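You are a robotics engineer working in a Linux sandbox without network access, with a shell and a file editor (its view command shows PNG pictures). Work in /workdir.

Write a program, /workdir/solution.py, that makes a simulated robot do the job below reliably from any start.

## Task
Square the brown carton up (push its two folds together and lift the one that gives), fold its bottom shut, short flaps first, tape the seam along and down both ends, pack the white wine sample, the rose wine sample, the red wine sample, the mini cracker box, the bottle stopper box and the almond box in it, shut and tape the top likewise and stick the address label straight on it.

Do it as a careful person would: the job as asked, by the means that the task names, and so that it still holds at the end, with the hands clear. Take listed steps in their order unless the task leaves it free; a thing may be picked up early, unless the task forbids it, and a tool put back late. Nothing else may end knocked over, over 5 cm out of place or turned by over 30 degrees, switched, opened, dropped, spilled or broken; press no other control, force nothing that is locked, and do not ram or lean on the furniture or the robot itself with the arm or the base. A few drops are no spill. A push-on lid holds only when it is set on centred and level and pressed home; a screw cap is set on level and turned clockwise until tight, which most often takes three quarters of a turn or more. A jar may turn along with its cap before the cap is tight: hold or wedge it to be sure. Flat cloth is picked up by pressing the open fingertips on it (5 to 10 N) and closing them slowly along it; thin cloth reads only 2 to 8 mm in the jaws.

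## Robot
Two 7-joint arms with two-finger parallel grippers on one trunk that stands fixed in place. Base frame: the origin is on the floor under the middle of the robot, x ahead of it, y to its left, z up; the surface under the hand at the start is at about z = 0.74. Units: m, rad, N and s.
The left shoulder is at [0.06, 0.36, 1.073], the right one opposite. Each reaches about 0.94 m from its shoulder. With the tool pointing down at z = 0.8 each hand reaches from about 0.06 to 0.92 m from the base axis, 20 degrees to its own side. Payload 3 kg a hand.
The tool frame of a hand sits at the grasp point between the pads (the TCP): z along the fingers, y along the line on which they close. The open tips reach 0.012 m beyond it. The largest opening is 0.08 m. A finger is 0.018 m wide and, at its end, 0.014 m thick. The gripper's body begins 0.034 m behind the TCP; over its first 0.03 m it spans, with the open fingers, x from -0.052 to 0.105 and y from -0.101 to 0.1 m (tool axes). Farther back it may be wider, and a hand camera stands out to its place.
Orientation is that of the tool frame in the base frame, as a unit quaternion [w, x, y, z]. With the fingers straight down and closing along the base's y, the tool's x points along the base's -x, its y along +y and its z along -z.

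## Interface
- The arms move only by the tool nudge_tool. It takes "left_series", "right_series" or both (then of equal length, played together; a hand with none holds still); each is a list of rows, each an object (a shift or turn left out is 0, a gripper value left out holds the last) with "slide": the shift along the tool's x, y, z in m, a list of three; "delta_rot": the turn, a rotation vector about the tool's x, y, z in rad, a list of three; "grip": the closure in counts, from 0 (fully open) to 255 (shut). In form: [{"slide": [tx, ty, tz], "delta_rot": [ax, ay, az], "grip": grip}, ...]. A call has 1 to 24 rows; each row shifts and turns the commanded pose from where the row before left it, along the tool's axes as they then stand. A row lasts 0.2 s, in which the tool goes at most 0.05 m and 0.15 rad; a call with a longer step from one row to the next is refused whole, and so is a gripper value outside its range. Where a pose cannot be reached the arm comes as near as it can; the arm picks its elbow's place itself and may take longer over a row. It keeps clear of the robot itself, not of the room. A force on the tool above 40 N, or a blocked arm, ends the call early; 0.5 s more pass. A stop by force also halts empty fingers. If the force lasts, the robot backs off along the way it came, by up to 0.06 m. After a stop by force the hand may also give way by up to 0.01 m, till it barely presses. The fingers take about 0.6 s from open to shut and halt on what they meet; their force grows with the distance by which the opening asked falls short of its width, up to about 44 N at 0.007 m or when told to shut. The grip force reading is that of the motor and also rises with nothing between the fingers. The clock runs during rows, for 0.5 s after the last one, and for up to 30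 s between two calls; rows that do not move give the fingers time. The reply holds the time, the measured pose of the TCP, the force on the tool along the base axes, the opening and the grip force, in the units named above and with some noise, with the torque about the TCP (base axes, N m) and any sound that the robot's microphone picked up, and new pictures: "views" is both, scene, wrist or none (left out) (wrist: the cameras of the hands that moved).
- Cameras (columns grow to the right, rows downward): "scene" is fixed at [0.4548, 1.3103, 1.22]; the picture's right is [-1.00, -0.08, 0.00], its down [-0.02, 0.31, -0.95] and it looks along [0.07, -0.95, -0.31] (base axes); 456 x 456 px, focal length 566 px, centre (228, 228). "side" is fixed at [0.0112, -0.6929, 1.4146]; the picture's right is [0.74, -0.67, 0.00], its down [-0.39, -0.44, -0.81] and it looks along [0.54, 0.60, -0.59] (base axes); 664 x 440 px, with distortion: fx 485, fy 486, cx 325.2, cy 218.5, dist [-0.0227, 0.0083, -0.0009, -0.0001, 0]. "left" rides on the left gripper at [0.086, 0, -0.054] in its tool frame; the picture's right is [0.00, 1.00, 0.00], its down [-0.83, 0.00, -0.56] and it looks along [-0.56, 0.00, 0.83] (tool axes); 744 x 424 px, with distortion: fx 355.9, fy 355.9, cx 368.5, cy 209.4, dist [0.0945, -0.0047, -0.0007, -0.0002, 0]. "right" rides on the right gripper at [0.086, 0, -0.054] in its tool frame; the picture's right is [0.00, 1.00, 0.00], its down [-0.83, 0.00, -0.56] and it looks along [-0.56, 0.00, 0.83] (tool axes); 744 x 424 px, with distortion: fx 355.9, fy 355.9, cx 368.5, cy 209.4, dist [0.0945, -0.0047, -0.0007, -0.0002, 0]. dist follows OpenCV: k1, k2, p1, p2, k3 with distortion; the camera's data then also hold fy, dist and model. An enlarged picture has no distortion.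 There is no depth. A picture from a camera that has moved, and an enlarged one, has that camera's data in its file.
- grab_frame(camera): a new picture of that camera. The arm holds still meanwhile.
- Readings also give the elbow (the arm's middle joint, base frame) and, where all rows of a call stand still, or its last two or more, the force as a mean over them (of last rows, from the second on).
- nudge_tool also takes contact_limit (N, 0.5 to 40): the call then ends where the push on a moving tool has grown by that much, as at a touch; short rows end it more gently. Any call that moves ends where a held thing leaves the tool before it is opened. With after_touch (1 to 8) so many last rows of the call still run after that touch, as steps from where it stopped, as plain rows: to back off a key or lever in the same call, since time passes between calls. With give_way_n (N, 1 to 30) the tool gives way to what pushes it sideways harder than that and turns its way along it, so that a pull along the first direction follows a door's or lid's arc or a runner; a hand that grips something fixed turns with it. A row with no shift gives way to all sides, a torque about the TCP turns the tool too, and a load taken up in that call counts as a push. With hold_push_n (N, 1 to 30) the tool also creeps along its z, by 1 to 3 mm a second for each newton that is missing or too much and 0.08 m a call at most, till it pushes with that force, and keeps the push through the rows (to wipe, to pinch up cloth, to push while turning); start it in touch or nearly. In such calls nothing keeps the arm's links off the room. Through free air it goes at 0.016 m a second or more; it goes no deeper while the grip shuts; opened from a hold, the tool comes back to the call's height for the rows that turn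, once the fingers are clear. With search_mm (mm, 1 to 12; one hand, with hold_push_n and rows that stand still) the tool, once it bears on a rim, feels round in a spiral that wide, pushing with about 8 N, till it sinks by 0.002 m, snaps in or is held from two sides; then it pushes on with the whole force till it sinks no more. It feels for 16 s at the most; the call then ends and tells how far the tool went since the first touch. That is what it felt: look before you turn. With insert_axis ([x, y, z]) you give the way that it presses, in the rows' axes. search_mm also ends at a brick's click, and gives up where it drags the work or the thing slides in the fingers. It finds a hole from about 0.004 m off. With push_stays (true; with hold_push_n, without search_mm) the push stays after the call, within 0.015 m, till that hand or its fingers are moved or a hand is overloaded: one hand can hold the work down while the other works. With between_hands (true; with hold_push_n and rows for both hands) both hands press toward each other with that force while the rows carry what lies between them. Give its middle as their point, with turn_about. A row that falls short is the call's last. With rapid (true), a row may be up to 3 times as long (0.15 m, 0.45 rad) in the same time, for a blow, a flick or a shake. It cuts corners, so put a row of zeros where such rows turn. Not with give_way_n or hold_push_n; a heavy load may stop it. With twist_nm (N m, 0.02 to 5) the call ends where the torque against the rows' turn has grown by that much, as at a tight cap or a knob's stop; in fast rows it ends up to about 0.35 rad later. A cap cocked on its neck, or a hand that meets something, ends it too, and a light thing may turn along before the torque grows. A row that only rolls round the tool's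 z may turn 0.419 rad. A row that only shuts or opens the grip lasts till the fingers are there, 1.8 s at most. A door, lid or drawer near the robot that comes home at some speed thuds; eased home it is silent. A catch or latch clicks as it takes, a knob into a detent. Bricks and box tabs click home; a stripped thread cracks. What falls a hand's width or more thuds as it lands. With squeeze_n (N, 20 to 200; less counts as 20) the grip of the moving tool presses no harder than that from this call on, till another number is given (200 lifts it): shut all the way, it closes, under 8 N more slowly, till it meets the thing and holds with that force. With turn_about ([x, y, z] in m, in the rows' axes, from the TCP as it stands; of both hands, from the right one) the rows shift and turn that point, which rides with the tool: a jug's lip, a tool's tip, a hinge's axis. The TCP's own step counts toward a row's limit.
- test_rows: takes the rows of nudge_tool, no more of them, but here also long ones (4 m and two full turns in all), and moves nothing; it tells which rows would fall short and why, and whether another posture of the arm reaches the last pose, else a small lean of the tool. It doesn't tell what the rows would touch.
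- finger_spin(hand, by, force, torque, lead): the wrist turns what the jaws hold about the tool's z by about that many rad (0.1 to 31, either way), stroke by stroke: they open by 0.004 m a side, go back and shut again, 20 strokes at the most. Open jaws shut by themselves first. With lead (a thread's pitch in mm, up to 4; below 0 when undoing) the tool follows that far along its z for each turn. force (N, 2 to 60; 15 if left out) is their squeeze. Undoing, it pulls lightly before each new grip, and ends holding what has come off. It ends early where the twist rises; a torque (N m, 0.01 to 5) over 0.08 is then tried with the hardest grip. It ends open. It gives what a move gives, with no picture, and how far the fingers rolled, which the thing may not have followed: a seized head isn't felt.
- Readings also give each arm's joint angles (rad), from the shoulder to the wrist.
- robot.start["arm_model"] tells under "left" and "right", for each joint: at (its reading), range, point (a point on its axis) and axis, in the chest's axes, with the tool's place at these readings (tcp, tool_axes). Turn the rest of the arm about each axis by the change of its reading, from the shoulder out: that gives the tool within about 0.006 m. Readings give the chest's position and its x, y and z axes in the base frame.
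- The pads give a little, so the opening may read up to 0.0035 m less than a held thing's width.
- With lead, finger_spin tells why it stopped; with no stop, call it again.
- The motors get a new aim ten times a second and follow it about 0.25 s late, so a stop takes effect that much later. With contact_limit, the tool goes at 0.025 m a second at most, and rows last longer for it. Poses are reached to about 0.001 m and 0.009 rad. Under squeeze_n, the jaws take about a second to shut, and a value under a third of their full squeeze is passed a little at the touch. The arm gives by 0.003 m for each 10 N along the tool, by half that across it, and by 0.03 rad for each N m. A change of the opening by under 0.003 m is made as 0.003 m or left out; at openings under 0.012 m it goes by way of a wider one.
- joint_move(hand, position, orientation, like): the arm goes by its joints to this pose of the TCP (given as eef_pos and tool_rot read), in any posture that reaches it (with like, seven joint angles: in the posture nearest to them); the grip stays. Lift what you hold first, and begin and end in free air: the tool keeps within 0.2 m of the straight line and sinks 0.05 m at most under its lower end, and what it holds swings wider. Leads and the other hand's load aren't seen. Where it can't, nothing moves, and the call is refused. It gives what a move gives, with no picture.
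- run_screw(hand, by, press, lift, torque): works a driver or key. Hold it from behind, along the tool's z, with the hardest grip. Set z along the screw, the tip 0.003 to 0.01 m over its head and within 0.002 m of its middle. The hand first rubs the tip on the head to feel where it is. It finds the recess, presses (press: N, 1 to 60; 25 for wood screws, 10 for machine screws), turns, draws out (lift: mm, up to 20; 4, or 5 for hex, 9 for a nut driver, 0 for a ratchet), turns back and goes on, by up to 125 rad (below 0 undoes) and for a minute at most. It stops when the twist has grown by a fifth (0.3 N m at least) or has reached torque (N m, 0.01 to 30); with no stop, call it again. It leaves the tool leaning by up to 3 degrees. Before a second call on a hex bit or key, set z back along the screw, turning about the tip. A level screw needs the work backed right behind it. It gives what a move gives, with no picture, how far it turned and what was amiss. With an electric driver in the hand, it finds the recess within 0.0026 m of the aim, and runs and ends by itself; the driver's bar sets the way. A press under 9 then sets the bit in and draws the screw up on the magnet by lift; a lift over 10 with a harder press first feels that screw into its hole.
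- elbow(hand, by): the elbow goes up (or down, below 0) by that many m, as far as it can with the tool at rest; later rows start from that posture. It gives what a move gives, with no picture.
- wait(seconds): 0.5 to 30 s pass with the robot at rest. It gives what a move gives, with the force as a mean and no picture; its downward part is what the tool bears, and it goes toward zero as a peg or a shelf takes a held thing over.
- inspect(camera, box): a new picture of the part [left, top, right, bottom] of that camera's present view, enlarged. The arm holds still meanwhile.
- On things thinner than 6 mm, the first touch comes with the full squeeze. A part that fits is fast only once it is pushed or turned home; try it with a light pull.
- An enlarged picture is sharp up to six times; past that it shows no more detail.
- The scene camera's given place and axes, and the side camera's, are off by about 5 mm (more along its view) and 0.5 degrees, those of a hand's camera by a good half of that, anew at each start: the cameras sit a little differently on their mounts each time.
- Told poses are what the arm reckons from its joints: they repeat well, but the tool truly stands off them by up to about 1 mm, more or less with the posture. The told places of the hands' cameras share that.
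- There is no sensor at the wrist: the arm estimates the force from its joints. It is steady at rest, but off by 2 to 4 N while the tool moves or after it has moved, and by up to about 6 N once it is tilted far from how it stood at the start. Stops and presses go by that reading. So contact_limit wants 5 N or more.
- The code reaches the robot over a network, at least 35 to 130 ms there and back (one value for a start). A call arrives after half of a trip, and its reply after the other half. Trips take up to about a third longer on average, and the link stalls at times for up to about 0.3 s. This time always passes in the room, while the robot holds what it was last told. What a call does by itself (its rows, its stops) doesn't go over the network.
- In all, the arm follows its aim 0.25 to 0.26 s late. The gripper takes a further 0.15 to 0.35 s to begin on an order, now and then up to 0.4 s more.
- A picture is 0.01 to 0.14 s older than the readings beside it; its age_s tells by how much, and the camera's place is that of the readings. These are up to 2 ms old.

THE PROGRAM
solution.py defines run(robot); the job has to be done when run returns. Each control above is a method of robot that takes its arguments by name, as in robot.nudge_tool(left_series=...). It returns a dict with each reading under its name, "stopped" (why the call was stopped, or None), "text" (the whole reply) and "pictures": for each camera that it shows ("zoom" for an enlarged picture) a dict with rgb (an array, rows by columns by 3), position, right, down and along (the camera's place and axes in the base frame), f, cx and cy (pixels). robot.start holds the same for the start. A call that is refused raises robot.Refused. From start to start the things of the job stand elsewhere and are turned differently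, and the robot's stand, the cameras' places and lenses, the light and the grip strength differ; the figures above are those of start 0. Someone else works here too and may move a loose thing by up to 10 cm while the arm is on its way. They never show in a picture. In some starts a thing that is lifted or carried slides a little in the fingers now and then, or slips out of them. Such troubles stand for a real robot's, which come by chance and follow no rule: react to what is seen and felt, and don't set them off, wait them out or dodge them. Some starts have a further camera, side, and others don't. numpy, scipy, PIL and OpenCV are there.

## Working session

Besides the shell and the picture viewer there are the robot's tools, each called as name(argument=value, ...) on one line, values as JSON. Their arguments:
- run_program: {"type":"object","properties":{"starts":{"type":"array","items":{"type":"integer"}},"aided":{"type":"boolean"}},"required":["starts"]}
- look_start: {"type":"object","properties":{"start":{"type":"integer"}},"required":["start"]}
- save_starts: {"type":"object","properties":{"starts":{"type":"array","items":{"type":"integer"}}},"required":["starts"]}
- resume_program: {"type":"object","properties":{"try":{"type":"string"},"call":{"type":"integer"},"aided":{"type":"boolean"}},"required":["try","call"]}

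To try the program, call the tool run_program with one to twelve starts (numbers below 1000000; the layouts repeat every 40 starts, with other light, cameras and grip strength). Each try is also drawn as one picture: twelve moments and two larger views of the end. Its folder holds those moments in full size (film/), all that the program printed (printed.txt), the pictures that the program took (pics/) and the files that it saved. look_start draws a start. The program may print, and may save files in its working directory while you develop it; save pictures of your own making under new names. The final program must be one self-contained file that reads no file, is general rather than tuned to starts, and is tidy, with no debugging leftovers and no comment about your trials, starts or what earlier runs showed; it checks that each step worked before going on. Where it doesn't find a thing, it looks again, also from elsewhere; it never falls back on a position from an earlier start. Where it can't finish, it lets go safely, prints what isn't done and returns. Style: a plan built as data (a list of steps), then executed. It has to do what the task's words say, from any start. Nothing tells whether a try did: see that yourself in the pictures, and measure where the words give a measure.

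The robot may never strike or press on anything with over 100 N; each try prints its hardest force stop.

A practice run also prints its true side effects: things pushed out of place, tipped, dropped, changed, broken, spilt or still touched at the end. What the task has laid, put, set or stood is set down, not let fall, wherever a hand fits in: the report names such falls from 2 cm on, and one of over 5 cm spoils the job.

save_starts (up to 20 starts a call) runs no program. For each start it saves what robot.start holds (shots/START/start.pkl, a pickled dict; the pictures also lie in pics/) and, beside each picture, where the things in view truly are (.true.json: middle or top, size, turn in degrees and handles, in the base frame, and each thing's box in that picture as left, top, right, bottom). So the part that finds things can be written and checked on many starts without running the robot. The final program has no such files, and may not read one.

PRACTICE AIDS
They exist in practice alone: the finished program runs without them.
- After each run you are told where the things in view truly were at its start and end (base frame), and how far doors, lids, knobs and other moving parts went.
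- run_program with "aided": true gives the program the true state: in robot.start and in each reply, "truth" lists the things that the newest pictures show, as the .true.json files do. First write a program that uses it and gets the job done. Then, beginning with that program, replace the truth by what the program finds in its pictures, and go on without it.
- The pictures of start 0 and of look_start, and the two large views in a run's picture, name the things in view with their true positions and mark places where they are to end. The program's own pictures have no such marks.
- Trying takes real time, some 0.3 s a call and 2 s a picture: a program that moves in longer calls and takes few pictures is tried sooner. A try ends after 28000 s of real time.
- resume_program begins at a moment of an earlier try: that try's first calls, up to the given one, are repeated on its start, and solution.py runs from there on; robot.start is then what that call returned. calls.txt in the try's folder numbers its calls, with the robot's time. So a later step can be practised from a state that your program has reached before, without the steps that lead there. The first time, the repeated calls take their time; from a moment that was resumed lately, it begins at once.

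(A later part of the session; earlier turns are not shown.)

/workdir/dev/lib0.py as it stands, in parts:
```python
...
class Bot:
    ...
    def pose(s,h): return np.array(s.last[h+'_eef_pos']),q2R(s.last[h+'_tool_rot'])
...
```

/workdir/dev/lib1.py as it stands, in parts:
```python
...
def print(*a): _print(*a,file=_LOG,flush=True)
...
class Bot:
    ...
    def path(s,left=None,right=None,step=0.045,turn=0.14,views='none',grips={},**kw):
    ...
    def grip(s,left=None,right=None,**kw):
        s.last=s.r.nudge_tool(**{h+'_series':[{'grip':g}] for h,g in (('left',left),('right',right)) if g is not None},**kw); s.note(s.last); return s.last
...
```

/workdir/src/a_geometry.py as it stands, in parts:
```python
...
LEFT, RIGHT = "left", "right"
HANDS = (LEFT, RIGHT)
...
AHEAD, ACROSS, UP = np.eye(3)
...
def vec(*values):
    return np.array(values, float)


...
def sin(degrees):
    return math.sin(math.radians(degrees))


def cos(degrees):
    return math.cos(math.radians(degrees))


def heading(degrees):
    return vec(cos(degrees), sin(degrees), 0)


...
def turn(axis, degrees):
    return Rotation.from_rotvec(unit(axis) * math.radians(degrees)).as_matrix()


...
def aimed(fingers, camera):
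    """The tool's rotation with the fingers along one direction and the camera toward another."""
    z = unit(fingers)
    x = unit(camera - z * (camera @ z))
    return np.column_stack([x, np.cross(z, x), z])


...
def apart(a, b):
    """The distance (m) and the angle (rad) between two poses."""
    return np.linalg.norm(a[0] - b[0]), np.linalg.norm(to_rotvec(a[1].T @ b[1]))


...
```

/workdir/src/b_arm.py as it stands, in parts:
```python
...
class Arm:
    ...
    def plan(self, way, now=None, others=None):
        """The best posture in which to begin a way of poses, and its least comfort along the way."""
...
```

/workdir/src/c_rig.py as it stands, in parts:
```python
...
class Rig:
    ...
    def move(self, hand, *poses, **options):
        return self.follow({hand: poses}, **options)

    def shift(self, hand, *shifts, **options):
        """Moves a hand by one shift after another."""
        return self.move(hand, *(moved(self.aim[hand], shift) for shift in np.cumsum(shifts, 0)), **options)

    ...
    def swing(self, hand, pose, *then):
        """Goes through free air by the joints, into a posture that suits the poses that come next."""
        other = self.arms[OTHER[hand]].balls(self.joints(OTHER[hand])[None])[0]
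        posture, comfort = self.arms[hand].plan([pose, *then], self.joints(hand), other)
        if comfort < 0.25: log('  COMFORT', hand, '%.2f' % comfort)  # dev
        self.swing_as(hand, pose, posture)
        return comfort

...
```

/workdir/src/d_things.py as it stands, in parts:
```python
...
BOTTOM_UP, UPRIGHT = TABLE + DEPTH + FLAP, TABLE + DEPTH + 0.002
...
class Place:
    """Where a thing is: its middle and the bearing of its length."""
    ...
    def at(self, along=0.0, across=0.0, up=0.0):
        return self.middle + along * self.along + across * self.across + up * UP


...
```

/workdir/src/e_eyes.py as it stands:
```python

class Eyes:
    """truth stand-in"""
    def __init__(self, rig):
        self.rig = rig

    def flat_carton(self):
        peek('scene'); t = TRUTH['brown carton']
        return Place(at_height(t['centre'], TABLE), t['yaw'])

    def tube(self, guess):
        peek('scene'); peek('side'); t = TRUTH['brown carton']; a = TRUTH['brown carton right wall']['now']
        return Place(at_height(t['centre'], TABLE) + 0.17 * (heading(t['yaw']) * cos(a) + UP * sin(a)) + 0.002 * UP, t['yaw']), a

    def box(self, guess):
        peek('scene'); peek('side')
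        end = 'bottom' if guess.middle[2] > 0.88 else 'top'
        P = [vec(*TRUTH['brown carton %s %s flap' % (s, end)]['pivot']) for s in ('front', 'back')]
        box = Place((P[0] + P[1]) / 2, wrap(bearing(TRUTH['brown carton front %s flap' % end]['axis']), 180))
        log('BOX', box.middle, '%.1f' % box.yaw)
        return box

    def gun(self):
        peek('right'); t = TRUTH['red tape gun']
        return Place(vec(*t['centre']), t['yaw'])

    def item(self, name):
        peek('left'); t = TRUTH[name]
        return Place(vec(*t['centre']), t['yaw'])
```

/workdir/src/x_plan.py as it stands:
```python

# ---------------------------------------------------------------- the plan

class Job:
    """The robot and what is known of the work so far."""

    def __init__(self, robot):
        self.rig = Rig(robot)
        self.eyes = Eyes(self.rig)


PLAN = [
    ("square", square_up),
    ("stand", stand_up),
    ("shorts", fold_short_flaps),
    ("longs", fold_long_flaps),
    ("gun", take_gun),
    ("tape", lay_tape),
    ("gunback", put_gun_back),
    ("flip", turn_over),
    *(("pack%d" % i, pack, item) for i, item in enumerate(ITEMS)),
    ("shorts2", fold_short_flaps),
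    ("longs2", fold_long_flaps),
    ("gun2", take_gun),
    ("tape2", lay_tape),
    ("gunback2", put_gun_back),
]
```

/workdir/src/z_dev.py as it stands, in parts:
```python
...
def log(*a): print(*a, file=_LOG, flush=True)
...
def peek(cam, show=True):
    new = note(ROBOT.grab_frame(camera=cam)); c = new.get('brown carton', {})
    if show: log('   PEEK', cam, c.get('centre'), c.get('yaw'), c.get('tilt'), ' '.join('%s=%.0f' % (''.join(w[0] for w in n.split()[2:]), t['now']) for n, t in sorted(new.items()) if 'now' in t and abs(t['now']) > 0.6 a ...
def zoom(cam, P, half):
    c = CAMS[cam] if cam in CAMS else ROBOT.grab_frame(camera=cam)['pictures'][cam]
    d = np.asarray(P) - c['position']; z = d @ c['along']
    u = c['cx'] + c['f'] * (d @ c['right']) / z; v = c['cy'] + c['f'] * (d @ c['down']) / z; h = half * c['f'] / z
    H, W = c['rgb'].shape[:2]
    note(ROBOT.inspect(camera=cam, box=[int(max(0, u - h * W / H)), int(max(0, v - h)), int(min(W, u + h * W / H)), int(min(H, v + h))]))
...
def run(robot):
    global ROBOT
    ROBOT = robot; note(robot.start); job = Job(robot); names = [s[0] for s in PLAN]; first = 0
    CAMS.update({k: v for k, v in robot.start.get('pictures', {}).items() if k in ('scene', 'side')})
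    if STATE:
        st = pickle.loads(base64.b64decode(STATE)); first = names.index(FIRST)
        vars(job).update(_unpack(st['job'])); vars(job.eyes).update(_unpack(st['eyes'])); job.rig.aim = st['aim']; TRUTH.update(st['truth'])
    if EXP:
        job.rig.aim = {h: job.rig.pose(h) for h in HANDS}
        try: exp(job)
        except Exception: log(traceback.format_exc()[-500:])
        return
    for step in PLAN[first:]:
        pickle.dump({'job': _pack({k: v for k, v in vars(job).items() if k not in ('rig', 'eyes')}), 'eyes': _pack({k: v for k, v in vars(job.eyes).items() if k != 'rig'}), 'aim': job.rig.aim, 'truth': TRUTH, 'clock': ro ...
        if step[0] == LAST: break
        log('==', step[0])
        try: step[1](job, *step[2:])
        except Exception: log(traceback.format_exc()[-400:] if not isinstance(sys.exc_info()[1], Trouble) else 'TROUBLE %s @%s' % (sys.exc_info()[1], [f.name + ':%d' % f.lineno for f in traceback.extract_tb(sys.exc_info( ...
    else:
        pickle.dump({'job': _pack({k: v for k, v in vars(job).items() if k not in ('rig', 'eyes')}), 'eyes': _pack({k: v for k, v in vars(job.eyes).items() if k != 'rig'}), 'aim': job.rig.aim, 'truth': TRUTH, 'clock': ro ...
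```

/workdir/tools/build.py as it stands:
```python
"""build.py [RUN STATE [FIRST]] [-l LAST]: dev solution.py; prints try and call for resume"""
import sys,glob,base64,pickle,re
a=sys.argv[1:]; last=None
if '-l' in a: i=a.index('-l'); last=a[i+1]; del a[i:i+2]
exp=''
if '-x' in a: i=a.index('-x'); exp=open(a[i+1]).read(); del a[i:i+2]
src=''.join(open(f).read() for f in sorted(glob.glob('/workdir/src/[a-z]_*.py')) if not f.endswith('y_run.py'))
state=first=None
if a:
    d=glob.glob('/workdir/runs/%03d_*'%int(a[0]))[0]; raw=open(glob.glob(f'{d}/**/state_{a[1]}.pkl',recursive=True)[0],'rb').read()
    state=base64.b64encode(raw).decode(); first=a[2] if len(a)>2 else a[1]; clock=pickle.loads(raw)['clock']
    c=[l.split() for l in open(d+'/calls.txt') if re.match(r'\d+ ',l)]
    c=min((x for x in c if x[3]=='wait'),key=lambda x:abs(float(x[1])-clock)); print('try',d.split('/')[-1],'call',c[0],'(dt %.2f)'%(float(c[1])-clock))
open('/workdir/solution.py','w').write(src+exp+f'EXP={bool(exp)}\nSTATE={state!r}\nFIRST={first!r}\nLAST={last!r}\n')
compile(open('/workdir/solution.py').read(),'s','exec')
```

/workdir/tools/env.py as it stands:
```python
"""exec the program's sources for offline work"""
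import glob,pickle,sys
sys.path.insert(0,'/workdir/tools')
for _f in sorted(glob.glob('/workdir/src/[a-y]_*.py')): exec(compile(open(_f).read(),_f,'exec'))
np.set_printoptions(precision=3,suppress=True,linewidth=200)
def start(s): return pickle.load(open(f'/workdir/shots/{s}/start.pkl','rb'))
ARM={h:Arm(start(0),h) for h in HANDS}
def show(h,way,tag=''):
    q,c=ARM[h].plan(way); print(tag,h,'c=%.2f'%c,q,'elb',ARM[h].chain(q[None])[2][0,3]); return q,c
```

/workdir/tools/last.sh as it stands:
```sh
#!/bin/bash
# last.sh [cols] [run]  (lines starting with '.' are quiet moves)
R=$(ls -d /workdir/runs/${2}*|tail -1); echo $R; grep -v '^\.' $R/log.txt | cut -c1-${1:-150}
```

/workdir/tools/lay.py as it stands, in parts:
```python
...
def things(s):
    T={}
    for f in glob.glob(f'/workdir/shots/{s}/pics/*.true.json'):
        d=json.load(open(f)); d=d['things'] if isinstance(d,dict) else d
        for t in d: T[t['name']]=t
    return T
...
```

```bash
cd /workdir && tools/last.sh 270
```

```text
/workdir/runs/055_start43
   PEEK side [0.577, 0.108, 0.792] 0.0 90 bbf=90 btf=50 ftf=51 rbf=90
{'name': 'red tape gun', 'centre': [0.627, -0.227, 0.769], 'size': [0.307, 0.125, 0.058], 'yaw': 5.0, 'tilt': 0, 'foot_top_z': [0.74, 0.798], 'handles': [[0.536, -0.253, 0.769]]}
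  gun [0.627, -0.227, 0.769] 5.0 0 in hand [-0.0362  0.017   0.0136] w 0.0218 22.4 [-0.06, -0.07, -0.13]
  gun [0.628, -0.228, 0.844] 5.0 1 in hand [-0.036   0.0172  0.0141] w 0.0218 22.5 [-0.29, 0.16, -0.3]
  gun [0.628, -0.232, 0.859] 5.0 7 in hand [-0.0363  0.0169  0.0148] w 0.0218 22.2 [-0.24, 0.17, -0.24]
  gun [0.628, -0.24, 0.886] 6.0 20 in hand [-0.0359  0.017   0.0144] w 0.0218 21.8 [-0.23, 0.18, -0.28]
  gun [0.629, -0.261, 0.934] 6.0 45 in hand [-0.0358  0.0173  0.0147] w 0.0218 21.7 [-0.18, 0.2, -0.21]
  gun [0.633, -0.288, 0.977] 6.0 75 in hand [-0.0354  0.0178  0.0142] w 0.0218 22.1 [-0.14, 0.25, -0.22]
  gun [0.633, -0.299, 0.994] 6.0 90 in hand [-0.0363  0.0174  0.0147] w 0.0218 21.5 [0.02, 0.18, -0.43]
```

```bash
cd /workdir
python3 - <<'EOF'
import re
p='/workdir/src/z_dev.py'; s=open(p).read()
s=s.replace("job.rig.aim = st['aim']; TRUTH","job.rig.aim = {h: st['aim'][h] if apart(st['aim'][h], job.rig.pose(h))[0] < 0.012 else job.rig.pose(h) for h in HANDS}; TRUTH")
open(p,'w').write(s)
EOF
python3 tools/build.py 54 gun2 tape2; tail -2 runs/055_start43/calls.txt
```

```text
try 054_start43 call 357 (dt 0.00)
376 626.4 s nudge_tool
377 626.5 s grab_frame
```

resume_program(try="055_start43", call=377, aided=true)

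```text
start 43: the program ran to its end; ended at 701 s after 32 calls; force stops 0; side effects: none; picture: runs/056_start43/film.png
truly, at the start (base frame, m): brown carton middle [0.574, 0.198, 0.742], turned -85.0 degrees; white wine sample middle [0.407, 0.44, 0.758], turned -103.0 degrees; brown carton inside top [0.529, 0.195, 0.828], turned -85.0 degrees; rose wine sample middle [0.773, 0.521, 0.758], turned 79.0 degrees; red wine sample middle [0.584, 0.409, 0.758], turned 122.0 degrees; mini cracker box middle [0.739, 0.39, 0.757], turned 109.0 degrees; bottle stopper box middle [0.624, 0.545, 0.756], turned -175.0 degrees; almond box middle [0.81, 0.28, 0.755], turned -96.0 degrees; address label middle [0.654, -0.342, 0.815], turned -85.0 degrees; brown carton back wall middle [0.588, 0.029, 0.752], turned to 178.0 degrees (shut 90.0, open 0.0); brown carton right wall middle [0.591, -0.006, 0.745], turned to 2.0 degrees (shut 90.0, open 0.0); brown carton left bottom flap middle [0.481, 0.226, 0.749], turned to 0.0 degrees (shut 90.0, open 0.0); brown carton back top flap middle [0.681, 0.037, 0.752], turned to 0.0 degrees (shut 90.0, open 0.0); brown carton right top flap middle [0.68, 0.002, 0.745], turned to -0.0 degrees (shut 90.0, open 0.0); red tape gun middle [0.625, -0.188, 0.769], turned 5.0 degrees; brown carton back bottom flap middle [0.494, 0.021, 0.752], turned to 0.0 degrees (shut 90.0, open 0.0)
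truly, at the end (base frame, m): brown carton middle [0.577, 0.109, 0.792], turned 0.0 degrees; address label middle [0.654, -0.342, 0.815], turned -85.0 degrees; brown carton back top flap middle [0.578, -0.022, 0.843], turned to 90.2 degrees (shut 90.0, open 0.0); red tape gun middle [0.627, -0.188, 0.769], turned 5.0 degrees; brown carton back wall middle [0.578, -0.065, 0.792], turned to 90.2 degrees (shut 90.0, open 0.0); label feeder middle [0.68, -0.34, 0.777], turned -85.0 degrees; brown carton right top flap middle [0.656, 0.022, 0.839], turned to 90.0 degrees (shut 90.0, open 0.0); brown carton left top flap middle [0.499, 0.022, 0.839], turned to 90.0 degrees (shut 90.0, open 0.0); brown carton front top flap middle [0.577, 0.066, 0.843], turned to 90.3 degrees (shut 90.0, open 0.0); brown carton right wall middle [0.7, 0.022, 0.792], turned to 89.8 degrees (shut 90.0, open 0.0); brown carton left wall middle [0.456, 0.021, 0.792], turned to 89.8 degrees (shut 90.0, open 0.0); brown carton left bottom flap middle [0.499, 0.022, 0.745], turned to 89.7 degrees (shut 90.0, open 0.0); brown carton front bottom flap middle [0.577, 0.066, 0.742], turned to 90.0 degrees (shut 90.0, open 0.0)
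truly, parts that move: brown carton back wall turns from 90 (shut) to 0 (open) degrees: 178 at the start, 90.2 to 178 on the way, 90.2 at the end; brown carton right wall turns from 90 (shut) to 0 (open) degrees: 2 at the start, 2 to 89.8 on the way, 89.8 at the end; brown carton left bottom flap turns from 90 (shut) to 0 (open) degrees: 0 at the start, 0 to 89.7 on the way, 89.7 at the end; brown carton back top flap turns from 90 (shut) to 0 (open) degrees: 0 at the start, 0 to 90.3 on the way, 90.2 at the end; brown carton right top flap turns from 90 (shut) to 0 (open) degrees: -0 at the start, -0 to 90 on the way, 90 at the end; brown carton back bottom flap turns from 90 (shut) to 0 (open) degrees: 0 at the start, 0 to 0 on the way, 0 at the end; brown carton front top flap turns from 90 (shut) to 0 (open) degrees: 51.2 at the start, 51.2 to 90.3 on the way, 90.3 at the end; brown carton left top flap turns from 90 (shut) to 0 (open) degrees: 87.5 at the start, 87.5 to 90 on the way, 90 at the end
```

```bash
cd /workdir && tools/last.sh 200
```

```text
/workdir/runs/056_start43
== tape2
 633.9 r [0.773 0.008 0.964] e [-1  0  0] 0.01 F [ 1  1 -7] w0.022  
[-0.089  1.042  0.539  1.258  1.33   1.126  0.92 ]
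 637.6 l [0.557 0.141 0.98 ] jm [ 0.08  0.1   0.34  2.19 -0.04  0.85  0.44] 
 637.6 r [0.773 0.008 0.965] e [0 0 0] 0.00 F [ 0  2 -8] w0.022  
 639.2 r [0.773 0.008 0.965] e [0 0 1] 0.00 F [ 0  1 -8] w0.022  
 642.1 l [0.558 0.021 0.857] e [1 0 6] 0.01 F [-2 -2 12] w0.078  
 642.1 r [0.773 0.008 0.965] e [0 0 1] 0.00 F [ 0  1 -7] w0.022  
 644.3 l [0.558 0.021 0.857] e [1 0 6] 0.01 F [-2 -2 11] w0.078  
 644.3 r [0.742 0.006 0.966] e [ 1 -1  1] 0.02 F [ 5  1 -7] w0.022  
 649.7 l [0.558 0.021 0.857] e [1 0 6] 0.01 F [-1 -3 10] w0.078   heard: rip
 649.7 r [0.751 0.008 1.027] e [0 0 2] 0.01 F [ 1  3 -3] w0.022   heard: rip
 652.7 l [0.558 0.021 0.857] e [1 0 6] 0.01 F [-1 -3 10] w0.078   heard: rip
 652.7 r [0.704 0.008 1.034] e [0 0 3] 0.01 F [1 2 0] w0.022   heard: rip
 660.8 l [0.557 0.085 0.86 ] e [0 0 5] 0.00 F [-5  0 14] w0.080  
 665.9 l [0.557 0.085 0.86 ] e [0 0 5] 0.00 F [-4 -1 14] w0.080   heard: rip, rip, rip, rip
 665.9 r [0.343 0.006 0.998] e [-1 -1  1] 0.01 F [-1  0 -5] w0.022   heard: rip, rip, rip, rip
 671.4 l [0.557 0.085 0.86 ] e [0 0 5] 0.00 F [-5  0 15] w0.080   heard: rip
 671.4 r [0.319 0.006 0.927] e [ 0 -1  1] 0.01 F [-1  2 -6] w0.022   heard: rip
 672.7 l [0.557 0.085 0.86 ] e [0 0 5] 0.00 F [-4 -1 14] w0.080  
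 675.1 l [0.557 0.085 0.86 ] e [0 0 5] 0.00 F [-1 -1 10] w0.080   heard: snap
 675.1 r [0.363 0.006 0.949] e [-1 -1  2] 0.01 F [-6  2 -3] w0.023   heard: snap
 676.9 l [0.557 0.085 0.86 ] e [0 0 5] 0.00 F [-2 -1 12] w0.080  
 676.9 r [0.329 0.007 0.944] e [ 0 -1  2] 0.00 F [ 3  1 -7] w0.023  
   PEEK side [0.578, 0.108, 0.792] 0.0 90 btf=90 fbf=90 ftf=90 lbf=90 ltf=90 rtf=90 rw=90
    roller [-0.1595 -0.0008 -0.0556] [-0.08, 0.11, 0.0] [-0.342  0.175  0.89   2.756  2.07   1.316 -0.524]
 679.1 r [0.33  0.007 0.944] e [1 0 0] 0.00 F [ 3  2 -7] w0.023  
 681.4 r [0.342 0.007 1.073] e [ 0 -1  0] 0.00 F [ 1  4 -7] w0.022  
 684.2 l [0.42  0.461 1.14 ] jm [-0.9  -0.68  0.51  2.44  0.32  1.32 -0.57] 
== gunback2
 696.8 r [ 0.592 -0.208  0.783] e [1 1 4] 0.01 F [-2  0 -2] w0.022  row 8 (right hand): the force on the tool changed by as muc
   PEEK right [0.577, 0.109, 0.792] 0.0 90 btf=90 fbf=90 ftf=90 lbf=90 ltf=90 rtf=90 rw=90
Place(middle=array([ 0.627, -0.188,  0.769]), yaw=5.0) Place(middle=array([ 0.625, -0.188,  0.769]), yaw=5.0)
```

View /workdir/runs/056_start43/film.png

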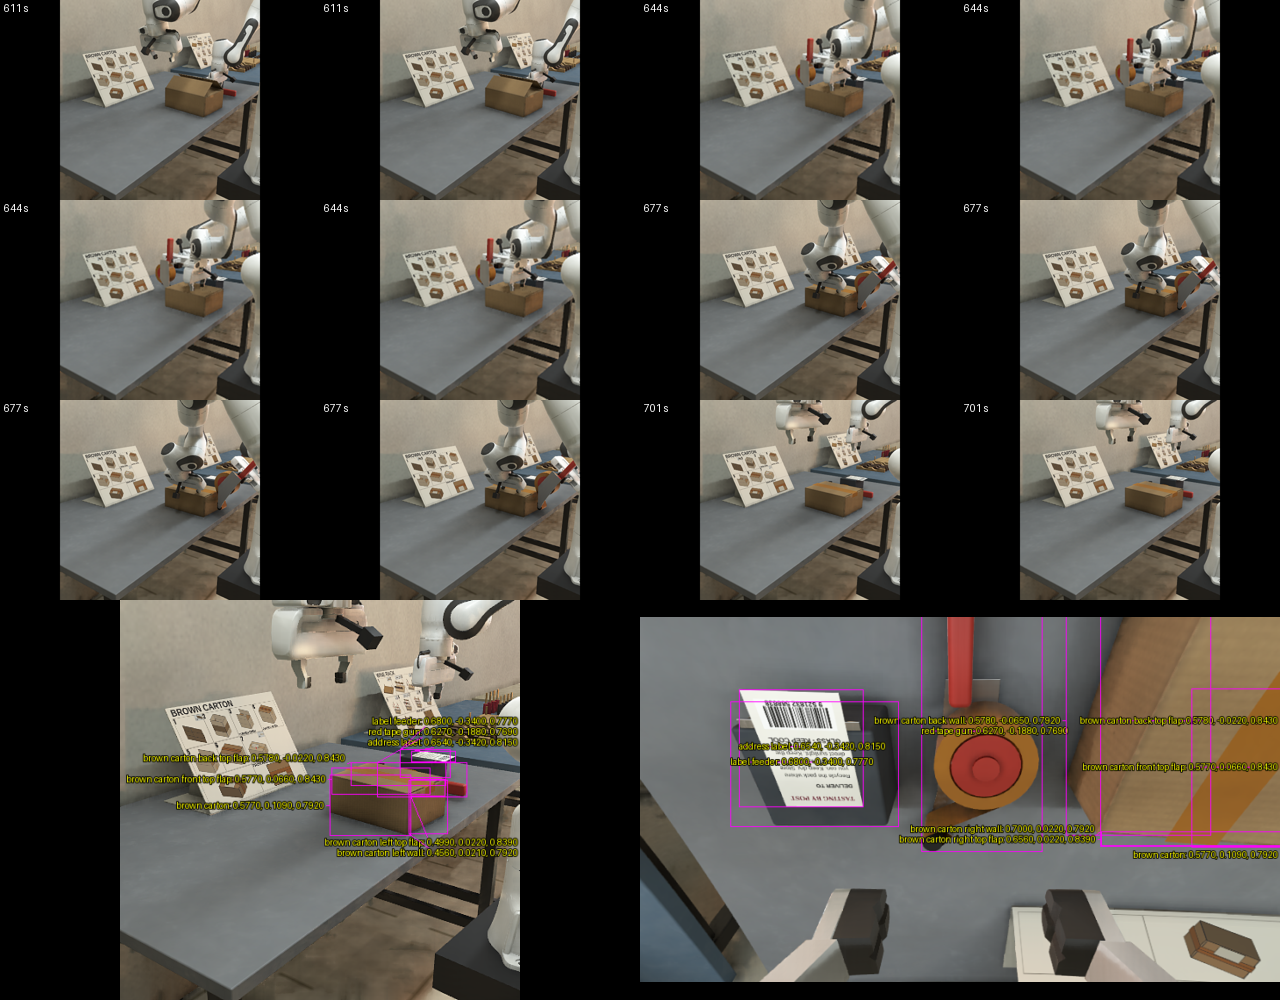

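```bash
cd /workdir && cat dev/e19.py; ls runs/031*/pics runs/056_start43/pics; cat shots/3/pics/*right*.true.json | python3 -c "
import json,sys
d=json.load(sys.stdin); d=d['things'] if isinstance(d,dict) else d
for t in d:
  if 'label' in t['name']: print(t)"; cat tools/sheet.py
```

```text
def run(robot):
    b=Bot(robot); b.quiet=True
    ok(b.go('right',V(0.5,-0.55,1.0),DOWN)); b.look('right',False)
    t=b.T['address label']; print(t)
    L=V(*t['centre']); a=D(t['yaw']+90); lx=V(math.cos(a),math.sin(a),0); ly=np.cross(Z,lx)
    p=L-0.046*lx-0.030*ly
    def RP(g,cam=-1): return frame(ly*math.cos(D(g))-Z*math.sin(D(g)),cam*lx)
    b.grip(right=0); b.quiet=False
    ok(b.go('right',p-0.12*ly+0.12*Z,RP(50))); b.look('right',False)
    ok(b.go('right',p-0.12*ly+0.04*Z,RP(25))); b.look('right',False); b.zoomat('right',L-0.03*lx,0.06)
    b.grip(right=170)
    R=RP(27); ok(b.go('right',p-0.05*ly+0.002*Z,R,step=0.02)); b.look('right',False); ok(b.go('right',p,R,step=0.01)); b.look('right',False)
    b.grip(right=255); b.look('right',False)
    for i in range(5):
        ok(b.by('right',-0.025*lx+0.002*Z,step=0.005)); b.look('right',False); print(b.T['address label'])
    ok(b.go('right',b.cmd['right'][0]+0.12*Z,RP(0))); b.look('right',False); print(b.T['address label']); b.zoomat('side',b.cmd['right'][0],0.12)
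runs/056_start43/pics:
428_side.json
428_side.png
448_scene.json
448_scene.png
449_zoom.json
449_zoom.png
450_side.json
450_side.png
460_right.json
460_right.png
{'name': 'address label', 'centre': [0.654, -0.342, 0.815], 'size': [0.076, 0.114, 0.0], 'yaw': -85.0, 'tilt': 0, 'foot_top_z': [0.814, 0.816], 'box': [-40, 300, 22, 361]}
import sys, cv2, numpy as np
def sheet(files, out, cols=3, w=600, labels=None):
    ims=[]
    for i,f in enumerate(files):
        im=cv2.imread(f) if isinstance(f,str) else f
        if im is None: im=np.zeros((100,160,3),np.uint8)
        s=w/im.shape[1]
        im=cv2.resize(im,None,fx=s,fy=s,interpolation=cv2.INTER_AREA if s<1 else cv2.INTER_CUBIC)
        lab=labels[i] if labels else (f[-28:] if isinstance(f,str) else str(i))
        cv2.putText(im,lab,(4,14),0,0.45,(0,255,255),1)
        ims.append(im)
    rows=[]
    for r in range(0,len(ims),cols):
        row=ims[r:r+cols]; h=max(i.shape[0] for i in row)
        canvas=np.zeros((h,w*cols,3),np.uint8)
        for c,i in enumerate(row): canvas[:i.shape[0],c*w:c*w+i.shape[1]]=i[:,:w]
        rows.append(canvas)
    cv2.imwrite(out,np.vstack(rows))
if __name__=='__main__':
    sheet(sys.argv[4:],sys.argv[1],int(sys.argv[2]),int(sys.argv[3]))ls: cannot access 'runs/031*/pics': No such file or directory
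```

```bash
cd /workdir; ls -la view | head -40; ls runs/00[3-6]*/ runs/00[3-6]*/pics 2>/dev/null | head -60; du -sh runs
```

```text
total 1556
drwxr-xr-x  2 agent agent    4096 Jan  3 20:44 .
drwxr-xr-x 10 agent agent    4096 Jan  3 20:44 ..
-rw-r--r--  1 agent agent 1584767 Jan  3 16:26 a.png
runs/003_start0/:
calls.txt
film.png
printed.txt
solution.py

runs/004_start0/:
calls.txt
film.png
printed.txt
solution.py

runs/005_start0/:
calls.txt
film.png
printed.txt
solution.py

runs/006_start0/:
calls.txt
film.png
log.txt
printed.txt
solution.py
82M	runs
```

```bash
cd /workdir && cat > dev/x_card.py <<'EOF'

def exp(job):
    rig = job.rig
    peek('scene'); 
    for n in TRUTH:
        if 'carton' not in n: log(n, TRUTH[n]['centre'])
    card = vec(0.92, 0.2, 0.87)
    R = aimed(vec(0.5, 0, -1), -AHEAD)
    rig.swing(LEFT, (vec(0.66, 0.2, 1.0), R))
    peek('left')
    ROBOT.inspect(camera='left', box=[100, 0, 644, 310])
    ROBOT.inspect(camera='left', box=[100, 114, 644, 424])
EOF
python3 tools/build.py -x dev/x_card.py; tail -1 runs/056_start43/calls.txt
```

```text
409 701.1 s wait
```

resume_program(try="056_start43", call=409, aided=true)

```text
start 43: the program ran to its end; ended at 704 s after 5 calls; force stops 0; side effects: none; picture: runs/057_start43/film.png
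truly, at the start (base frame, m): brown carton middle [0.574, 0.198, 0.742], turned -85.0 degrees; white wine sample middle [0.407, 0.44, 0.758], turned -103.0 degrees; brown carton inside top [0.529, 0.195, 0.828], turned -85.0 degrees; rose wine sample middle [0.773, 0.521, 0.758], turned 79.0 degrees; red wine sample middle [0.584, 0.409, 0.758], turned 122.0 degrees; mini cracker box middle [0.739, 0.39, 0.757], turned 109.0 degrees; bottle stopper box middle [0.624, 0.545, 0.756], turned -175.0 degrees; almond box middle [0.81, 0.28, 0.755], turned -96.0 degrees; address label middle [0.654, -0.342, 0.815], turned -85.0 degrees; brown carton back wall middle [0.588, 0.029, 0.752], turned to 178.0 degrees (shut 90.0, open 0.0); brown carton right wall middle [0.591, -0.006, 0.745], turned to 2.0 degrees (shut 90.0, open 0.0); brown carton left bottom flap middle [0.481, 0.226, 0.749], turned to 0.0 degrees (shut 90.0, open 0.0); brown carton back top flap middle [0.681, 0.037, 0.752], turned to 0.0 degrees (shut 90.0, open 0.0); brown carton right top flap middle [0.68, 0.002, 0.745], turned to -0.0 degrees (shut 90.0, open 0.0); red tape gun middle [0.625, -0.188, 0.769], turned 5.0 degrees; brown carton back bottom flap middle [0.494, 0.021, 0.752], turned to 0.0 degrees (shut 90.0, open 0.0)
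truly, at the end (base frame, m): brown carton middle [0.577, 0.109, 0.792], turned 0.0 degrees; address label middle [0.654, -0.342, 0.815], turned -85.0 degrees; brown carton front top flap middle [0.577, 0.066, 0.843], turned to 90.3 degrees (shut 90.0, open 0.0); brown carton right top flap middle [0.656, 0.022, 0.839], turned to 90.0 degrees (shut 90.0, open 0.0); brown carton back top flap middle [0.578, -0.022, 0.843], turned to 90.2 degrees (shut 90.0, open 0.0); red tape gun middle [0.627, -0.188, 0.769], turned 5.0 degrees; brown carton back wall middle [0.578, -0.065, 0.792], turned to 90.2 degrees (shut 90.0, open 0.0); brown carton right wall middle [0.7, 0.022, 0.792], turned to 89.8 degrees (shut 90.0, open 0.0); brown carton left top flap middle [0.499, 0.022, 0.839], turned to 90.0 degrees (shut 90.0, open 0.0); label feeder middle [0.68, -0.34, 0.777], turned -85.0 degrees; brown carton left wall middle [0.456, 0.021, 0.792], turned to 89.8 degrees (shut 90.0, open 0.0); carton leaflet middle [1.03, 0.131, 0.873], turned -85.0 degrees
truly, parts that move: brown carton back wall turns from 90 (shut) to 0 (open) degrees: 178 at the start, 90.2 to 178 on the way, 90.2 at the end; brown carton right wall turns from 90 (shut) to 0 (open) degrees: 2 at the start, 2 to 89.8 on the way, 89.8 at the end; brown carton left bottom flap turns from 90 (shut) to 0 (open) degrees: 0 at the start, 0 to 0 on the way, 0 at the end; brown carton back top flap turns from 90 (shut) to 0 (open) degrees: 0 at the start, 0 to 90.3 on the way, 90.2 at the end; brown carton right top flap turns from 90 (shut) to 0 (open) degrees: -0 at the start, -0 to 90 on the way, 90 at the end; brown carton back bottom flap turns from 90 (shut) to 0 (open) degrees: 0 at the start, 0 to 90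 on the way, 90 at the end; brown carton front top flap turns from 90 (shut) to 0 (open) degrees: 51.2 at the start, 51.2 to 90.3 on the way, 90.3 at the end; brown carton left top flap turns from 90 (shut) to 0 (open) degrees: 87.5 at the start, 87.5 to 90 on the way, 90 at the end
```

```bash
cd /workdir && tools/last.sh 200; ls runs/057*/pics; python3 tools/sheet.py view/a.png 2 744 runs/057*/pics/*left.png runs/057*/pics/*zoom.png
```

```text
/workdir/runs/057_start43
   PEEK scene [0.577, 0.109, 0.792] 0.0 90 bbf=90 btf=90 fbf=90 ftf=90 ltf=90 rtf=90 rw=90
address label [0.654, -0.342, 0.815]
red tape gun [0.627, -0.188, 0.769]
label feeder [0.68, -0.34, 0.777]
 703.8 l [0.66 0.2  1.  ] jm [-0.08  0.17  0.33  2.21 -0.47  0.36  0.64] 
   PEEK left [0.577, 0.109, 0.792] 0.0 90 bbf=90 btf=90 ftf=90 ltf=90 rtf=90 rw=90
465_scene.json
465_scene.png
467_left.json
467_left.png
468_zoom.json
468_zoom.png
469_zoom.json
469_zoom.png
```

View /workdir/view/a.png

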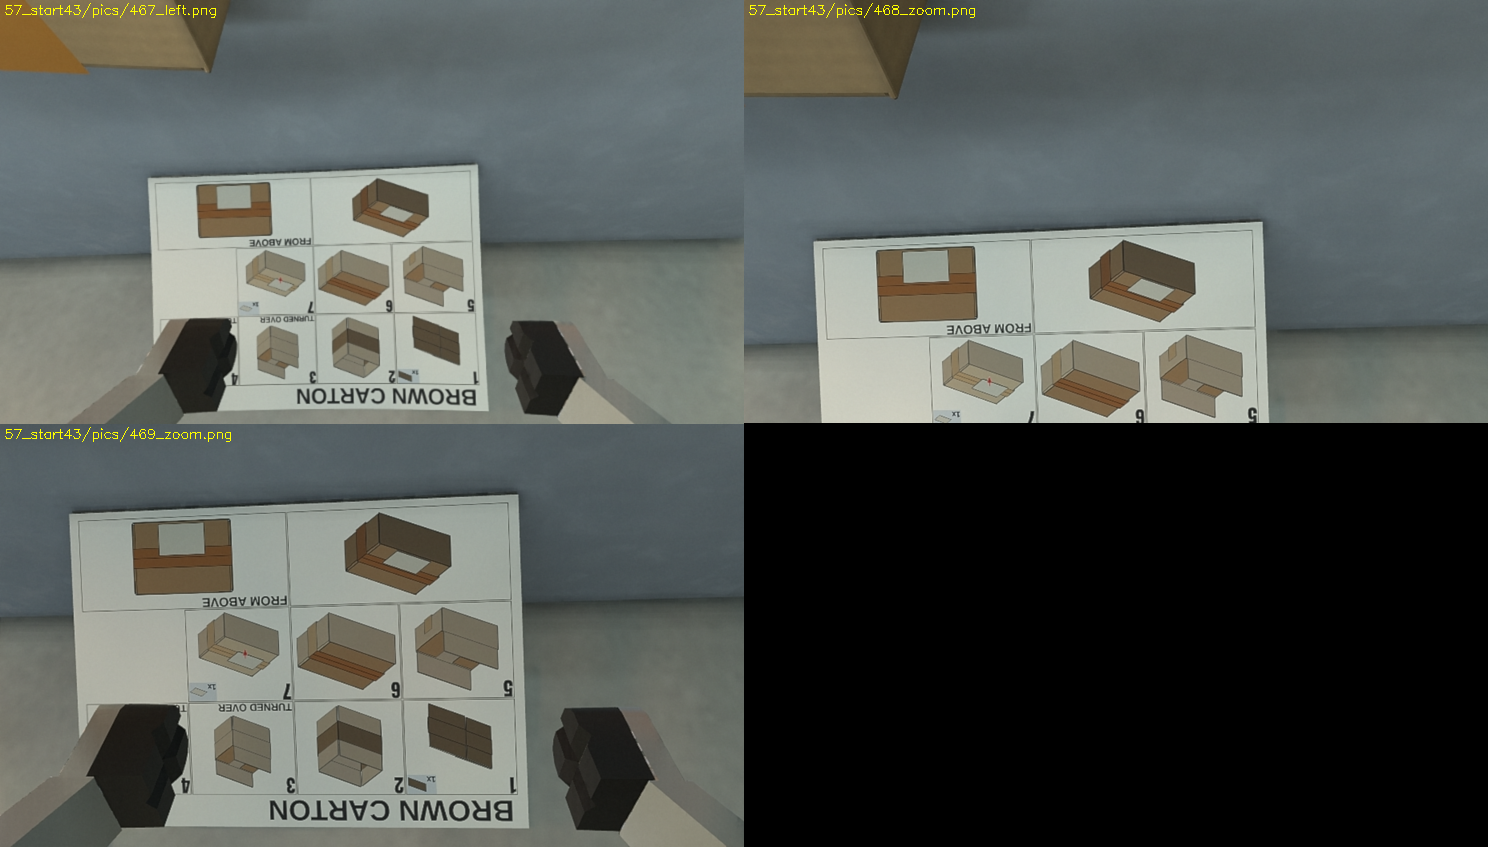

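```bash
cd /workdir && cat > /tmp/t.py <<'EOF'
exec(open('/workdir/tools/env.py').read())
from lay import things
print(ARM[RIGHT].low, ARM[RIGHT].high)
for s in range(30):
    T=things(s)
    if 'address label' not in T: print(s,'unseen', T.get('red tape gun',{}).get('centre')); continue
    t=T['address label']; lab=Place(vec(*t['centre']),t['yaw']+90); g=T['red tape gun']
    out=[]
    for cam in (1,-1):
        R=aimed(lab.along*cos(35)-UP*sin(35),cam*lab.across); p=lab.at(-0.053)
        hang=(vec(0.52,0.0,0.97),aimed(-UP+0.4*AHEAD,cam*ACROSS))
        way=[(p-0.04*lab.along+0.08*UP,R),(p-0.04*lab.along,R),(p,R),(p-0.1*lab.along+0.03*UP,R),(p-0.1*lab.along+0.2*UP,hang[1]),hang]
        out.append(ARM[RIGHT].plan(way)[1])
    print(s,lab.middle,lab.yaw,'gun',g['centre'][:2],g['yaw'],np.round(out,2))
EOF
python3 /tmp/t.py
```

```text
[-2.862 -1.728 -2.862  0.105 -2.862 -0.576 -3.648] [2.862 1.728 2.862 3.037 2.862 3.124 2.077]Traceback (most recent call last):
  File "/tmp/t.py", line 7, in <module>
    t=T['address label']; lab=Place(vec(*t['centre']),t['yaw']+90); g=T['red tape gun']
                                                                      ~^^^^^^^^^^^^^^^^
KeyError: 'red tape gun'
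```

```bash
cd /workdir && sed -i "s/g=T\['red tape gun'\]/g=T.get('red tape gun',{'centre':[],'yaw':None})/" /tmp/t.py && python3 /tmp/t.py; python3 - <<'EOF'
import sys; sys.path.insert(0,'/workdir/tools')
from lay import things
import collections
c=collections.Counter(n for s in range(30) for n in things(s) if 'carton' not in n)
print(c)
EOF
```

```text
[-2.862 -1.728 -2.862  0.105 -2.862 -0.576 -3.648] [2.862 1.728 2.862 3.037 2.862 3.124 2.077]
0 [ 0.428 -0.456  0.815] 27.0 gun [] None [ -5.86 -10.13]
1 [ 0.578 -0.606  0.815] 3.0 gun [0.64, -0.373] 20.0 [0.23 0.02]
2 [ 0.508 -0.448  0.815] -8.0 gun [0.583, -0.296] -6.0 [-8.16 -8.5 ]
3 [ 0.654 -0.342  0.815] 5.0 gun [] None [-0.91 -0.92]
4 [ 0.767 -0.508  0.815] -9.0 gun [] None [0.11 0.11]
5 [ 0.757 -0.42   0.815] -5.0 gun [] None [-0.02  0.07]
6 [ 0.528 -0.539  0.815] -37.0 gun [0.532, -0.358] -6.0 [-9.8  -0.21]
7 [ 0.539 -0.576  0.815] 0.0 gun [] None [ 0.13 -0.18]
8 [ 0.537 -0.383  0.815] 28.0 gun [0.674, -0.146] 0.0 [0.04 0.03]
9 [ 0.758 -0.317  0.815] 8.0 gun [0.633, -0.173] 6.0 [0.04 0.09]
10 [ 0.45  -0.366  0.815] -11.0 gun [0.522, -0.204] -20.0 [-10.03 -12.81]
11 [ 0.658 -0.504  0.815] 1.0 gun [0.666, -0.283] -7.0 [0.21 0.11]
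12 [ 0.599 -0.545  0.815] 36.0 gun [0.619, -0.336] -11.0 [0.23 0.27]
13 [ 0.511 -0.567  0.815] -24.0 gun [0.635, -0.343] -15.0 [-6.24 -6.45]
14 [ 0.723 -0.249  0.815] 13.0 gun [0.719, -0.028] -7.0 [-0.09  0.04]
15 [ 0.727 -0.417  0.815] 8.0 gun [] None [0.22 0.14]
16 [ 0.552 -0.445  0.815] 2.0 gun [] None [ 0.02 -1.34]
17 [ 0.666 -0.416  0.815] 5.0 gun [0.637, -0.262] 5.0 [0.12 0.04]
18 [ 0.658 -0.566  0.815] -18.0 gun [] None [-0.12  0.  ]
19 [ 0.606 -0.435  0.815] -24.0 gun [0.525, -0.238] -5.0 [-7.18  0.2 ]
20 [ 0.513 -0.606  0.815] 0.0 gun [0.628, -0.375] -1.0 [ 0.1  -0.22]
21 [ 0.681 -0.409  0.815] 0.0 gun [] None [-0.04  0.  ]
22 [ 0.66  -0.342  0.815] 11.0 gun [] None [-0.02  0.02]
23 [ 0.563 -0.432  0.815] 29.0 gun [] None [0.19 0.15]
24 [ 0.573 -0.251  0.815] -6.0 gun [0.636, -0.045] 12.0 [0.09 0.12]
25 [ 0.576 -0.612  0.815] -7.0 gun [] None [0.22 0.13]
26 [ 0.732 -0.449  0.815] 27.0 gun [0.722, -0.266] 14.0 [0.25 0.31]
27 [ 0.508 -0.538  0.815] -14.0 gun [] None [-2.42 -4.39]
28 [ 0.649 -0.495  0.815] 2.0 gun [0.678, -0.314] -17.0 [0.21 0.1 ]
29 [ 0.753 -0.302  0.815] -14.0 gun [] None [-0.11  0.41]
Counter({'white wine sample': 30, 'rose wine sample': 30, 'red wine sample': 30, 'mini cracker box': 30, 'bottle stopper box': 30, 'almond box': 30, 'address label': 30, 'red tape gun': 16, 'label feeder': 2})
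```

```bash
cd /workdir && cat > /tmp/t.py <<'EOF'
exec(open('/workdir/tools/env.py').read())
from lay import things
box=Place(vec(0.57,0.02,UPRIGHT),0)
for s in range(30):
    T=things(s)
    t=T['address label']; lab=Place(vec(*t['centre']),t['yaw']+90)
    out=[]
    for skew in (0,20,40):
        d=lab.across*cos(skew)+lab.along*sin(skew)
        R=aimed(d*cos(27)-UP*sin(27),np.cross(UP,d)); p=lab.at(-0.046,-0.03); R0=aimed(d,np.cross(UP,d))
        Rh=aimed(box.across*cos(skew)-UP*sin(skew),UP)
        way=[(p-0.05*d+0.1*UP,R),(p-0.05*d,R),(p,R),(p-0.1*lab.along+0.01*UP,R),(p-0.1*lab.along+0.2*UP,R0)]
        way2=[(box.at(0.05,-0.075,0.15),Rh),(box.at(-0.03,-0.075,0.035),Rh)]
        out+=[ARM[RIGHT].plan(way)[1],ARM[RIGHT].plan(way+way2)[1]]
    print(s,lab.middle[:2],lab.yaw,np.round(out,2))
EOF
python3 /tmp/t.py
```

```text
0 [ 0.428 -0.456] 27.0 [0.45 0.45 0.45 0.45 0.45 0.33]
1 [ 0.578 -0.606] 3.0 [0.45 0.45 0.45 0.45 0.45 0.45]
2 [ 0.508 -0.448] -8.0 [0.45 0.45 0.34 0.24 0.08 0.02]
3 [ 0.654 -0.342] 5.0 [0.45 0.45 0.45 0.45 0.41 0.39]
4 [ 0.767 -0.508] -9.0 [0.45 0.45 0.45 0.45 0.45 0.45]
5 [ 0.757 -0.42 ] -5.0 [0.45 0.45 0.45 0.45 0.45 0.45]
6 [ 0.528 -0.539] -37.0 [ 0.31  0.28  0.08  0.08 -0.21 -3.38]
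7 [ 0.539 -0.576] 0.0 [0.45 0.45 0.45 0.45 0.45 0.33]
8 [ 0.537 -0.383] 28.0 [0.45 0.45 0.45 0.45 0.45 0.45]
9 [ 0.758 -0.317] 8.0 [0.45 0.45 0.45 0.45 0.45 0.45]
10 [ 0.45  -0.366] -11.0 [  0.2    0.2   -0.04  -2.69  -0.37 -10.9 ]
11 [ 0.658 -0.504] 1.0 [0.45 0.45 0.45 0.45 0.45 0.45]
12 [ 0.599 -0.545] 36.0 [-1.65 -1.65  0.45  0.45  0.45  0.45]
13 [ 0.511 -0.567] -24.0 [0.45 0.44 0.35 0.22 0.12 0.04]
14 [ 0.723 -0.249] 13.0 [0.45 0.45 0.45 0.45 0.45 0.45]
15 [ 0.727 -0.417] 8.0 [0.45 0.45 0.45 0.45 0.45 0.45]
16 [ 0.552 -0.445] 2.0 [0.45 0.45 0.45 0.44 0.33 0.24]
17 [ 0.666 -0.416] 5.0 [0.45 0.45 0.45 0.45 0.45 0.45]
18 [ 0.658 -0.566] -18.0 [0.45 0.45 0.45 0.45 0.45 0.4 ]
19 [ 0.606 -0.435] -24.0 [0.43 0.43 0.21 0.21 0.15 0.08]
20 [ 0.513 -0.606] 0.0 [0.45 0.45 0.45 0.45 0.45 0.32]
21 [ 0.681 -0.409] 0.0 [0.45 0.45 0.45 0.45 0.45 0.45]
22 [ 0.66  -0.342] 11.0 [0.45 0.45 0.45 0.45 0.45 0.45]
23 [ 0.563 -0.432] 29.0 [0.45 0.45 0.45 0.45 0.45 0.45]
24 [ 0.573 -0.251] -6.0 [0.34 0.34 0.12 0.12 0.04 0.01]
25 [ 0.576 -0.612] -7.0 [0.45 0.45 0.45 0.45 0.45 0.36]
26 [ 0.732 -0.449] 27.0 [-5.2  -5.2   0.44  0.44  0.45  0.45]
27 [ 0.508 -0.538] -14.0 [0.45 0.45 0.45 0.28 0.22 0.09]
28 [ 0.649 -0.495] 2.0 [0.45 0.45 0.45 0.45 0.45 0.45]
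29 [ 0.753 -0.302] -14.0 [0.45 0.45 0.45 0.45 0.45 0.45]
```

```bash
cd /workdir && cat > src/k_label.py <<'EOF'

# ---------------------------------------------------------------- the label
# The right hand pinches the label's overhanging end at its right corner.

LABEL = (0.114, 0.076)
PINCH = (-0.046, -0.030)


def pinch_rotation(place, skew, pitch=0, hang=0):
    """The hand on a label that lies like a place; with hang, the label's far end points that much down."""
    way = heading(place.yaw + 90 - skew)
    return turn(place.across, hang) @ aimed(way * cos(pitch) - UP * sin(pitch), np.cross(UP, way))


def take_label(job):
    rig = job.rig
    label = job.eyes.label()

    def way(skew):
        pinch, rotation = label.at(*PINCH), pinch_rotation(label, skew, 27)
        aside, free = pinch - 0.045 * heading(label.yaw + 90 - skew), pinch - 0.115 * label.along + 0.01 * UP
        return [(aside + 0.12 * UP, rotation), (aside, rotation), (pinch, rotation), (free, rotation),
                (free + 0.1 * UP, pinch_rotation(label, skew, 15, 20)), (free + 0.2 * UP, pinch_rotation(label, skew, 0, 80))]

    job.skew = max((0, 20, -15), key=lambda skew: min(rig.arms[RIGHT].plan(way(skew))[1], 0.2))
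    above, aside, pinch, free, *raised = way(job.skew)
    rig.grip({RIGHT: 0.027})
    rig.swing(RIGHT, *way(job.skew))
    rig.move(RIGHT, aside)
    rig.move(RIGHT, pinch, pace=0.01)
    peek('right')  # dev
    rig.grip({RIGHT: 0}, squeeze=200)
    peek('right')  # dev
    rig.move(RIGHT, free, pace=0.006)
    peek('right')  # dev
    rig.move(RIGHT, *raised, gently=True, pace=0.02)
    peek('right'); zoom('scene', rig.aim[RIGHT][0] - 0.04 * UP, 0.1); log(TRUTH['address label'])  # dev


def stick_label(job):
    rig, box = job.rig, job.box
    top = box.at(0, -0.043, 0.002)
    free = LABEL[0] / 2 - PINCH[0]

    def see():  # dev
        zoom('scene', top + 0.03 * UP, 0.1); log(TRUTH['address label'])  # dev

    def pose(along, up, hang):
        return top + along * box.along + PINCH[1] * box.across + up * UP, pinch_rotation(box, job.skew, 0, hang)

    rig.move(RIGHT, pose(0.057, 0.16, 80), pose(0.045, free + 0.005, 80), gently=True, pace=0.02)
    see()
    rig.move(RIGHT, pose(0.04, free - 0.006, 78), pace=0.003)
    see()
    rig.move(RIGHT, pose(0.01, 0.08, 70), pace=0.004)
    see()
    rig.move(RIGHT, pose(-0.02, 0.05, 65), pace=0.004)
    see()
    rig.move(RIGHT, pose(-0.035, 0.025, 60), pace=0.004)
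    see()
    rig.grip({RIGHT: 0.02})
    see()
    rig.shift(RIGHT, -0.04 * box.across, pace=0.004)
    see()
    rig.shift(RIGHT, -0.04 * box.across + 0.15 * UP)
    see()
EOF
cat >> src/e_eyes.py <<'EOF'

    def label(self):
        t = TRUTH['address label']
        return Place(vec(*t['centre']), t['yaw'] + 90)
EOF
python3 - <<'EOF'
p='/workdir/src/x_plan.py'; s=open(p).read()
s=s.replace('''    ("gunback2", put_gun_back),
''','''    ("gunback2", put_gun_back),
    ("label", take_label),
    ("stick", stick_label),
''')
open(p,'w').write(s)
EOF
python3 tools/build.py 56 end label
```

```text
try 056_start43 call 409 (dt 0.00)
```

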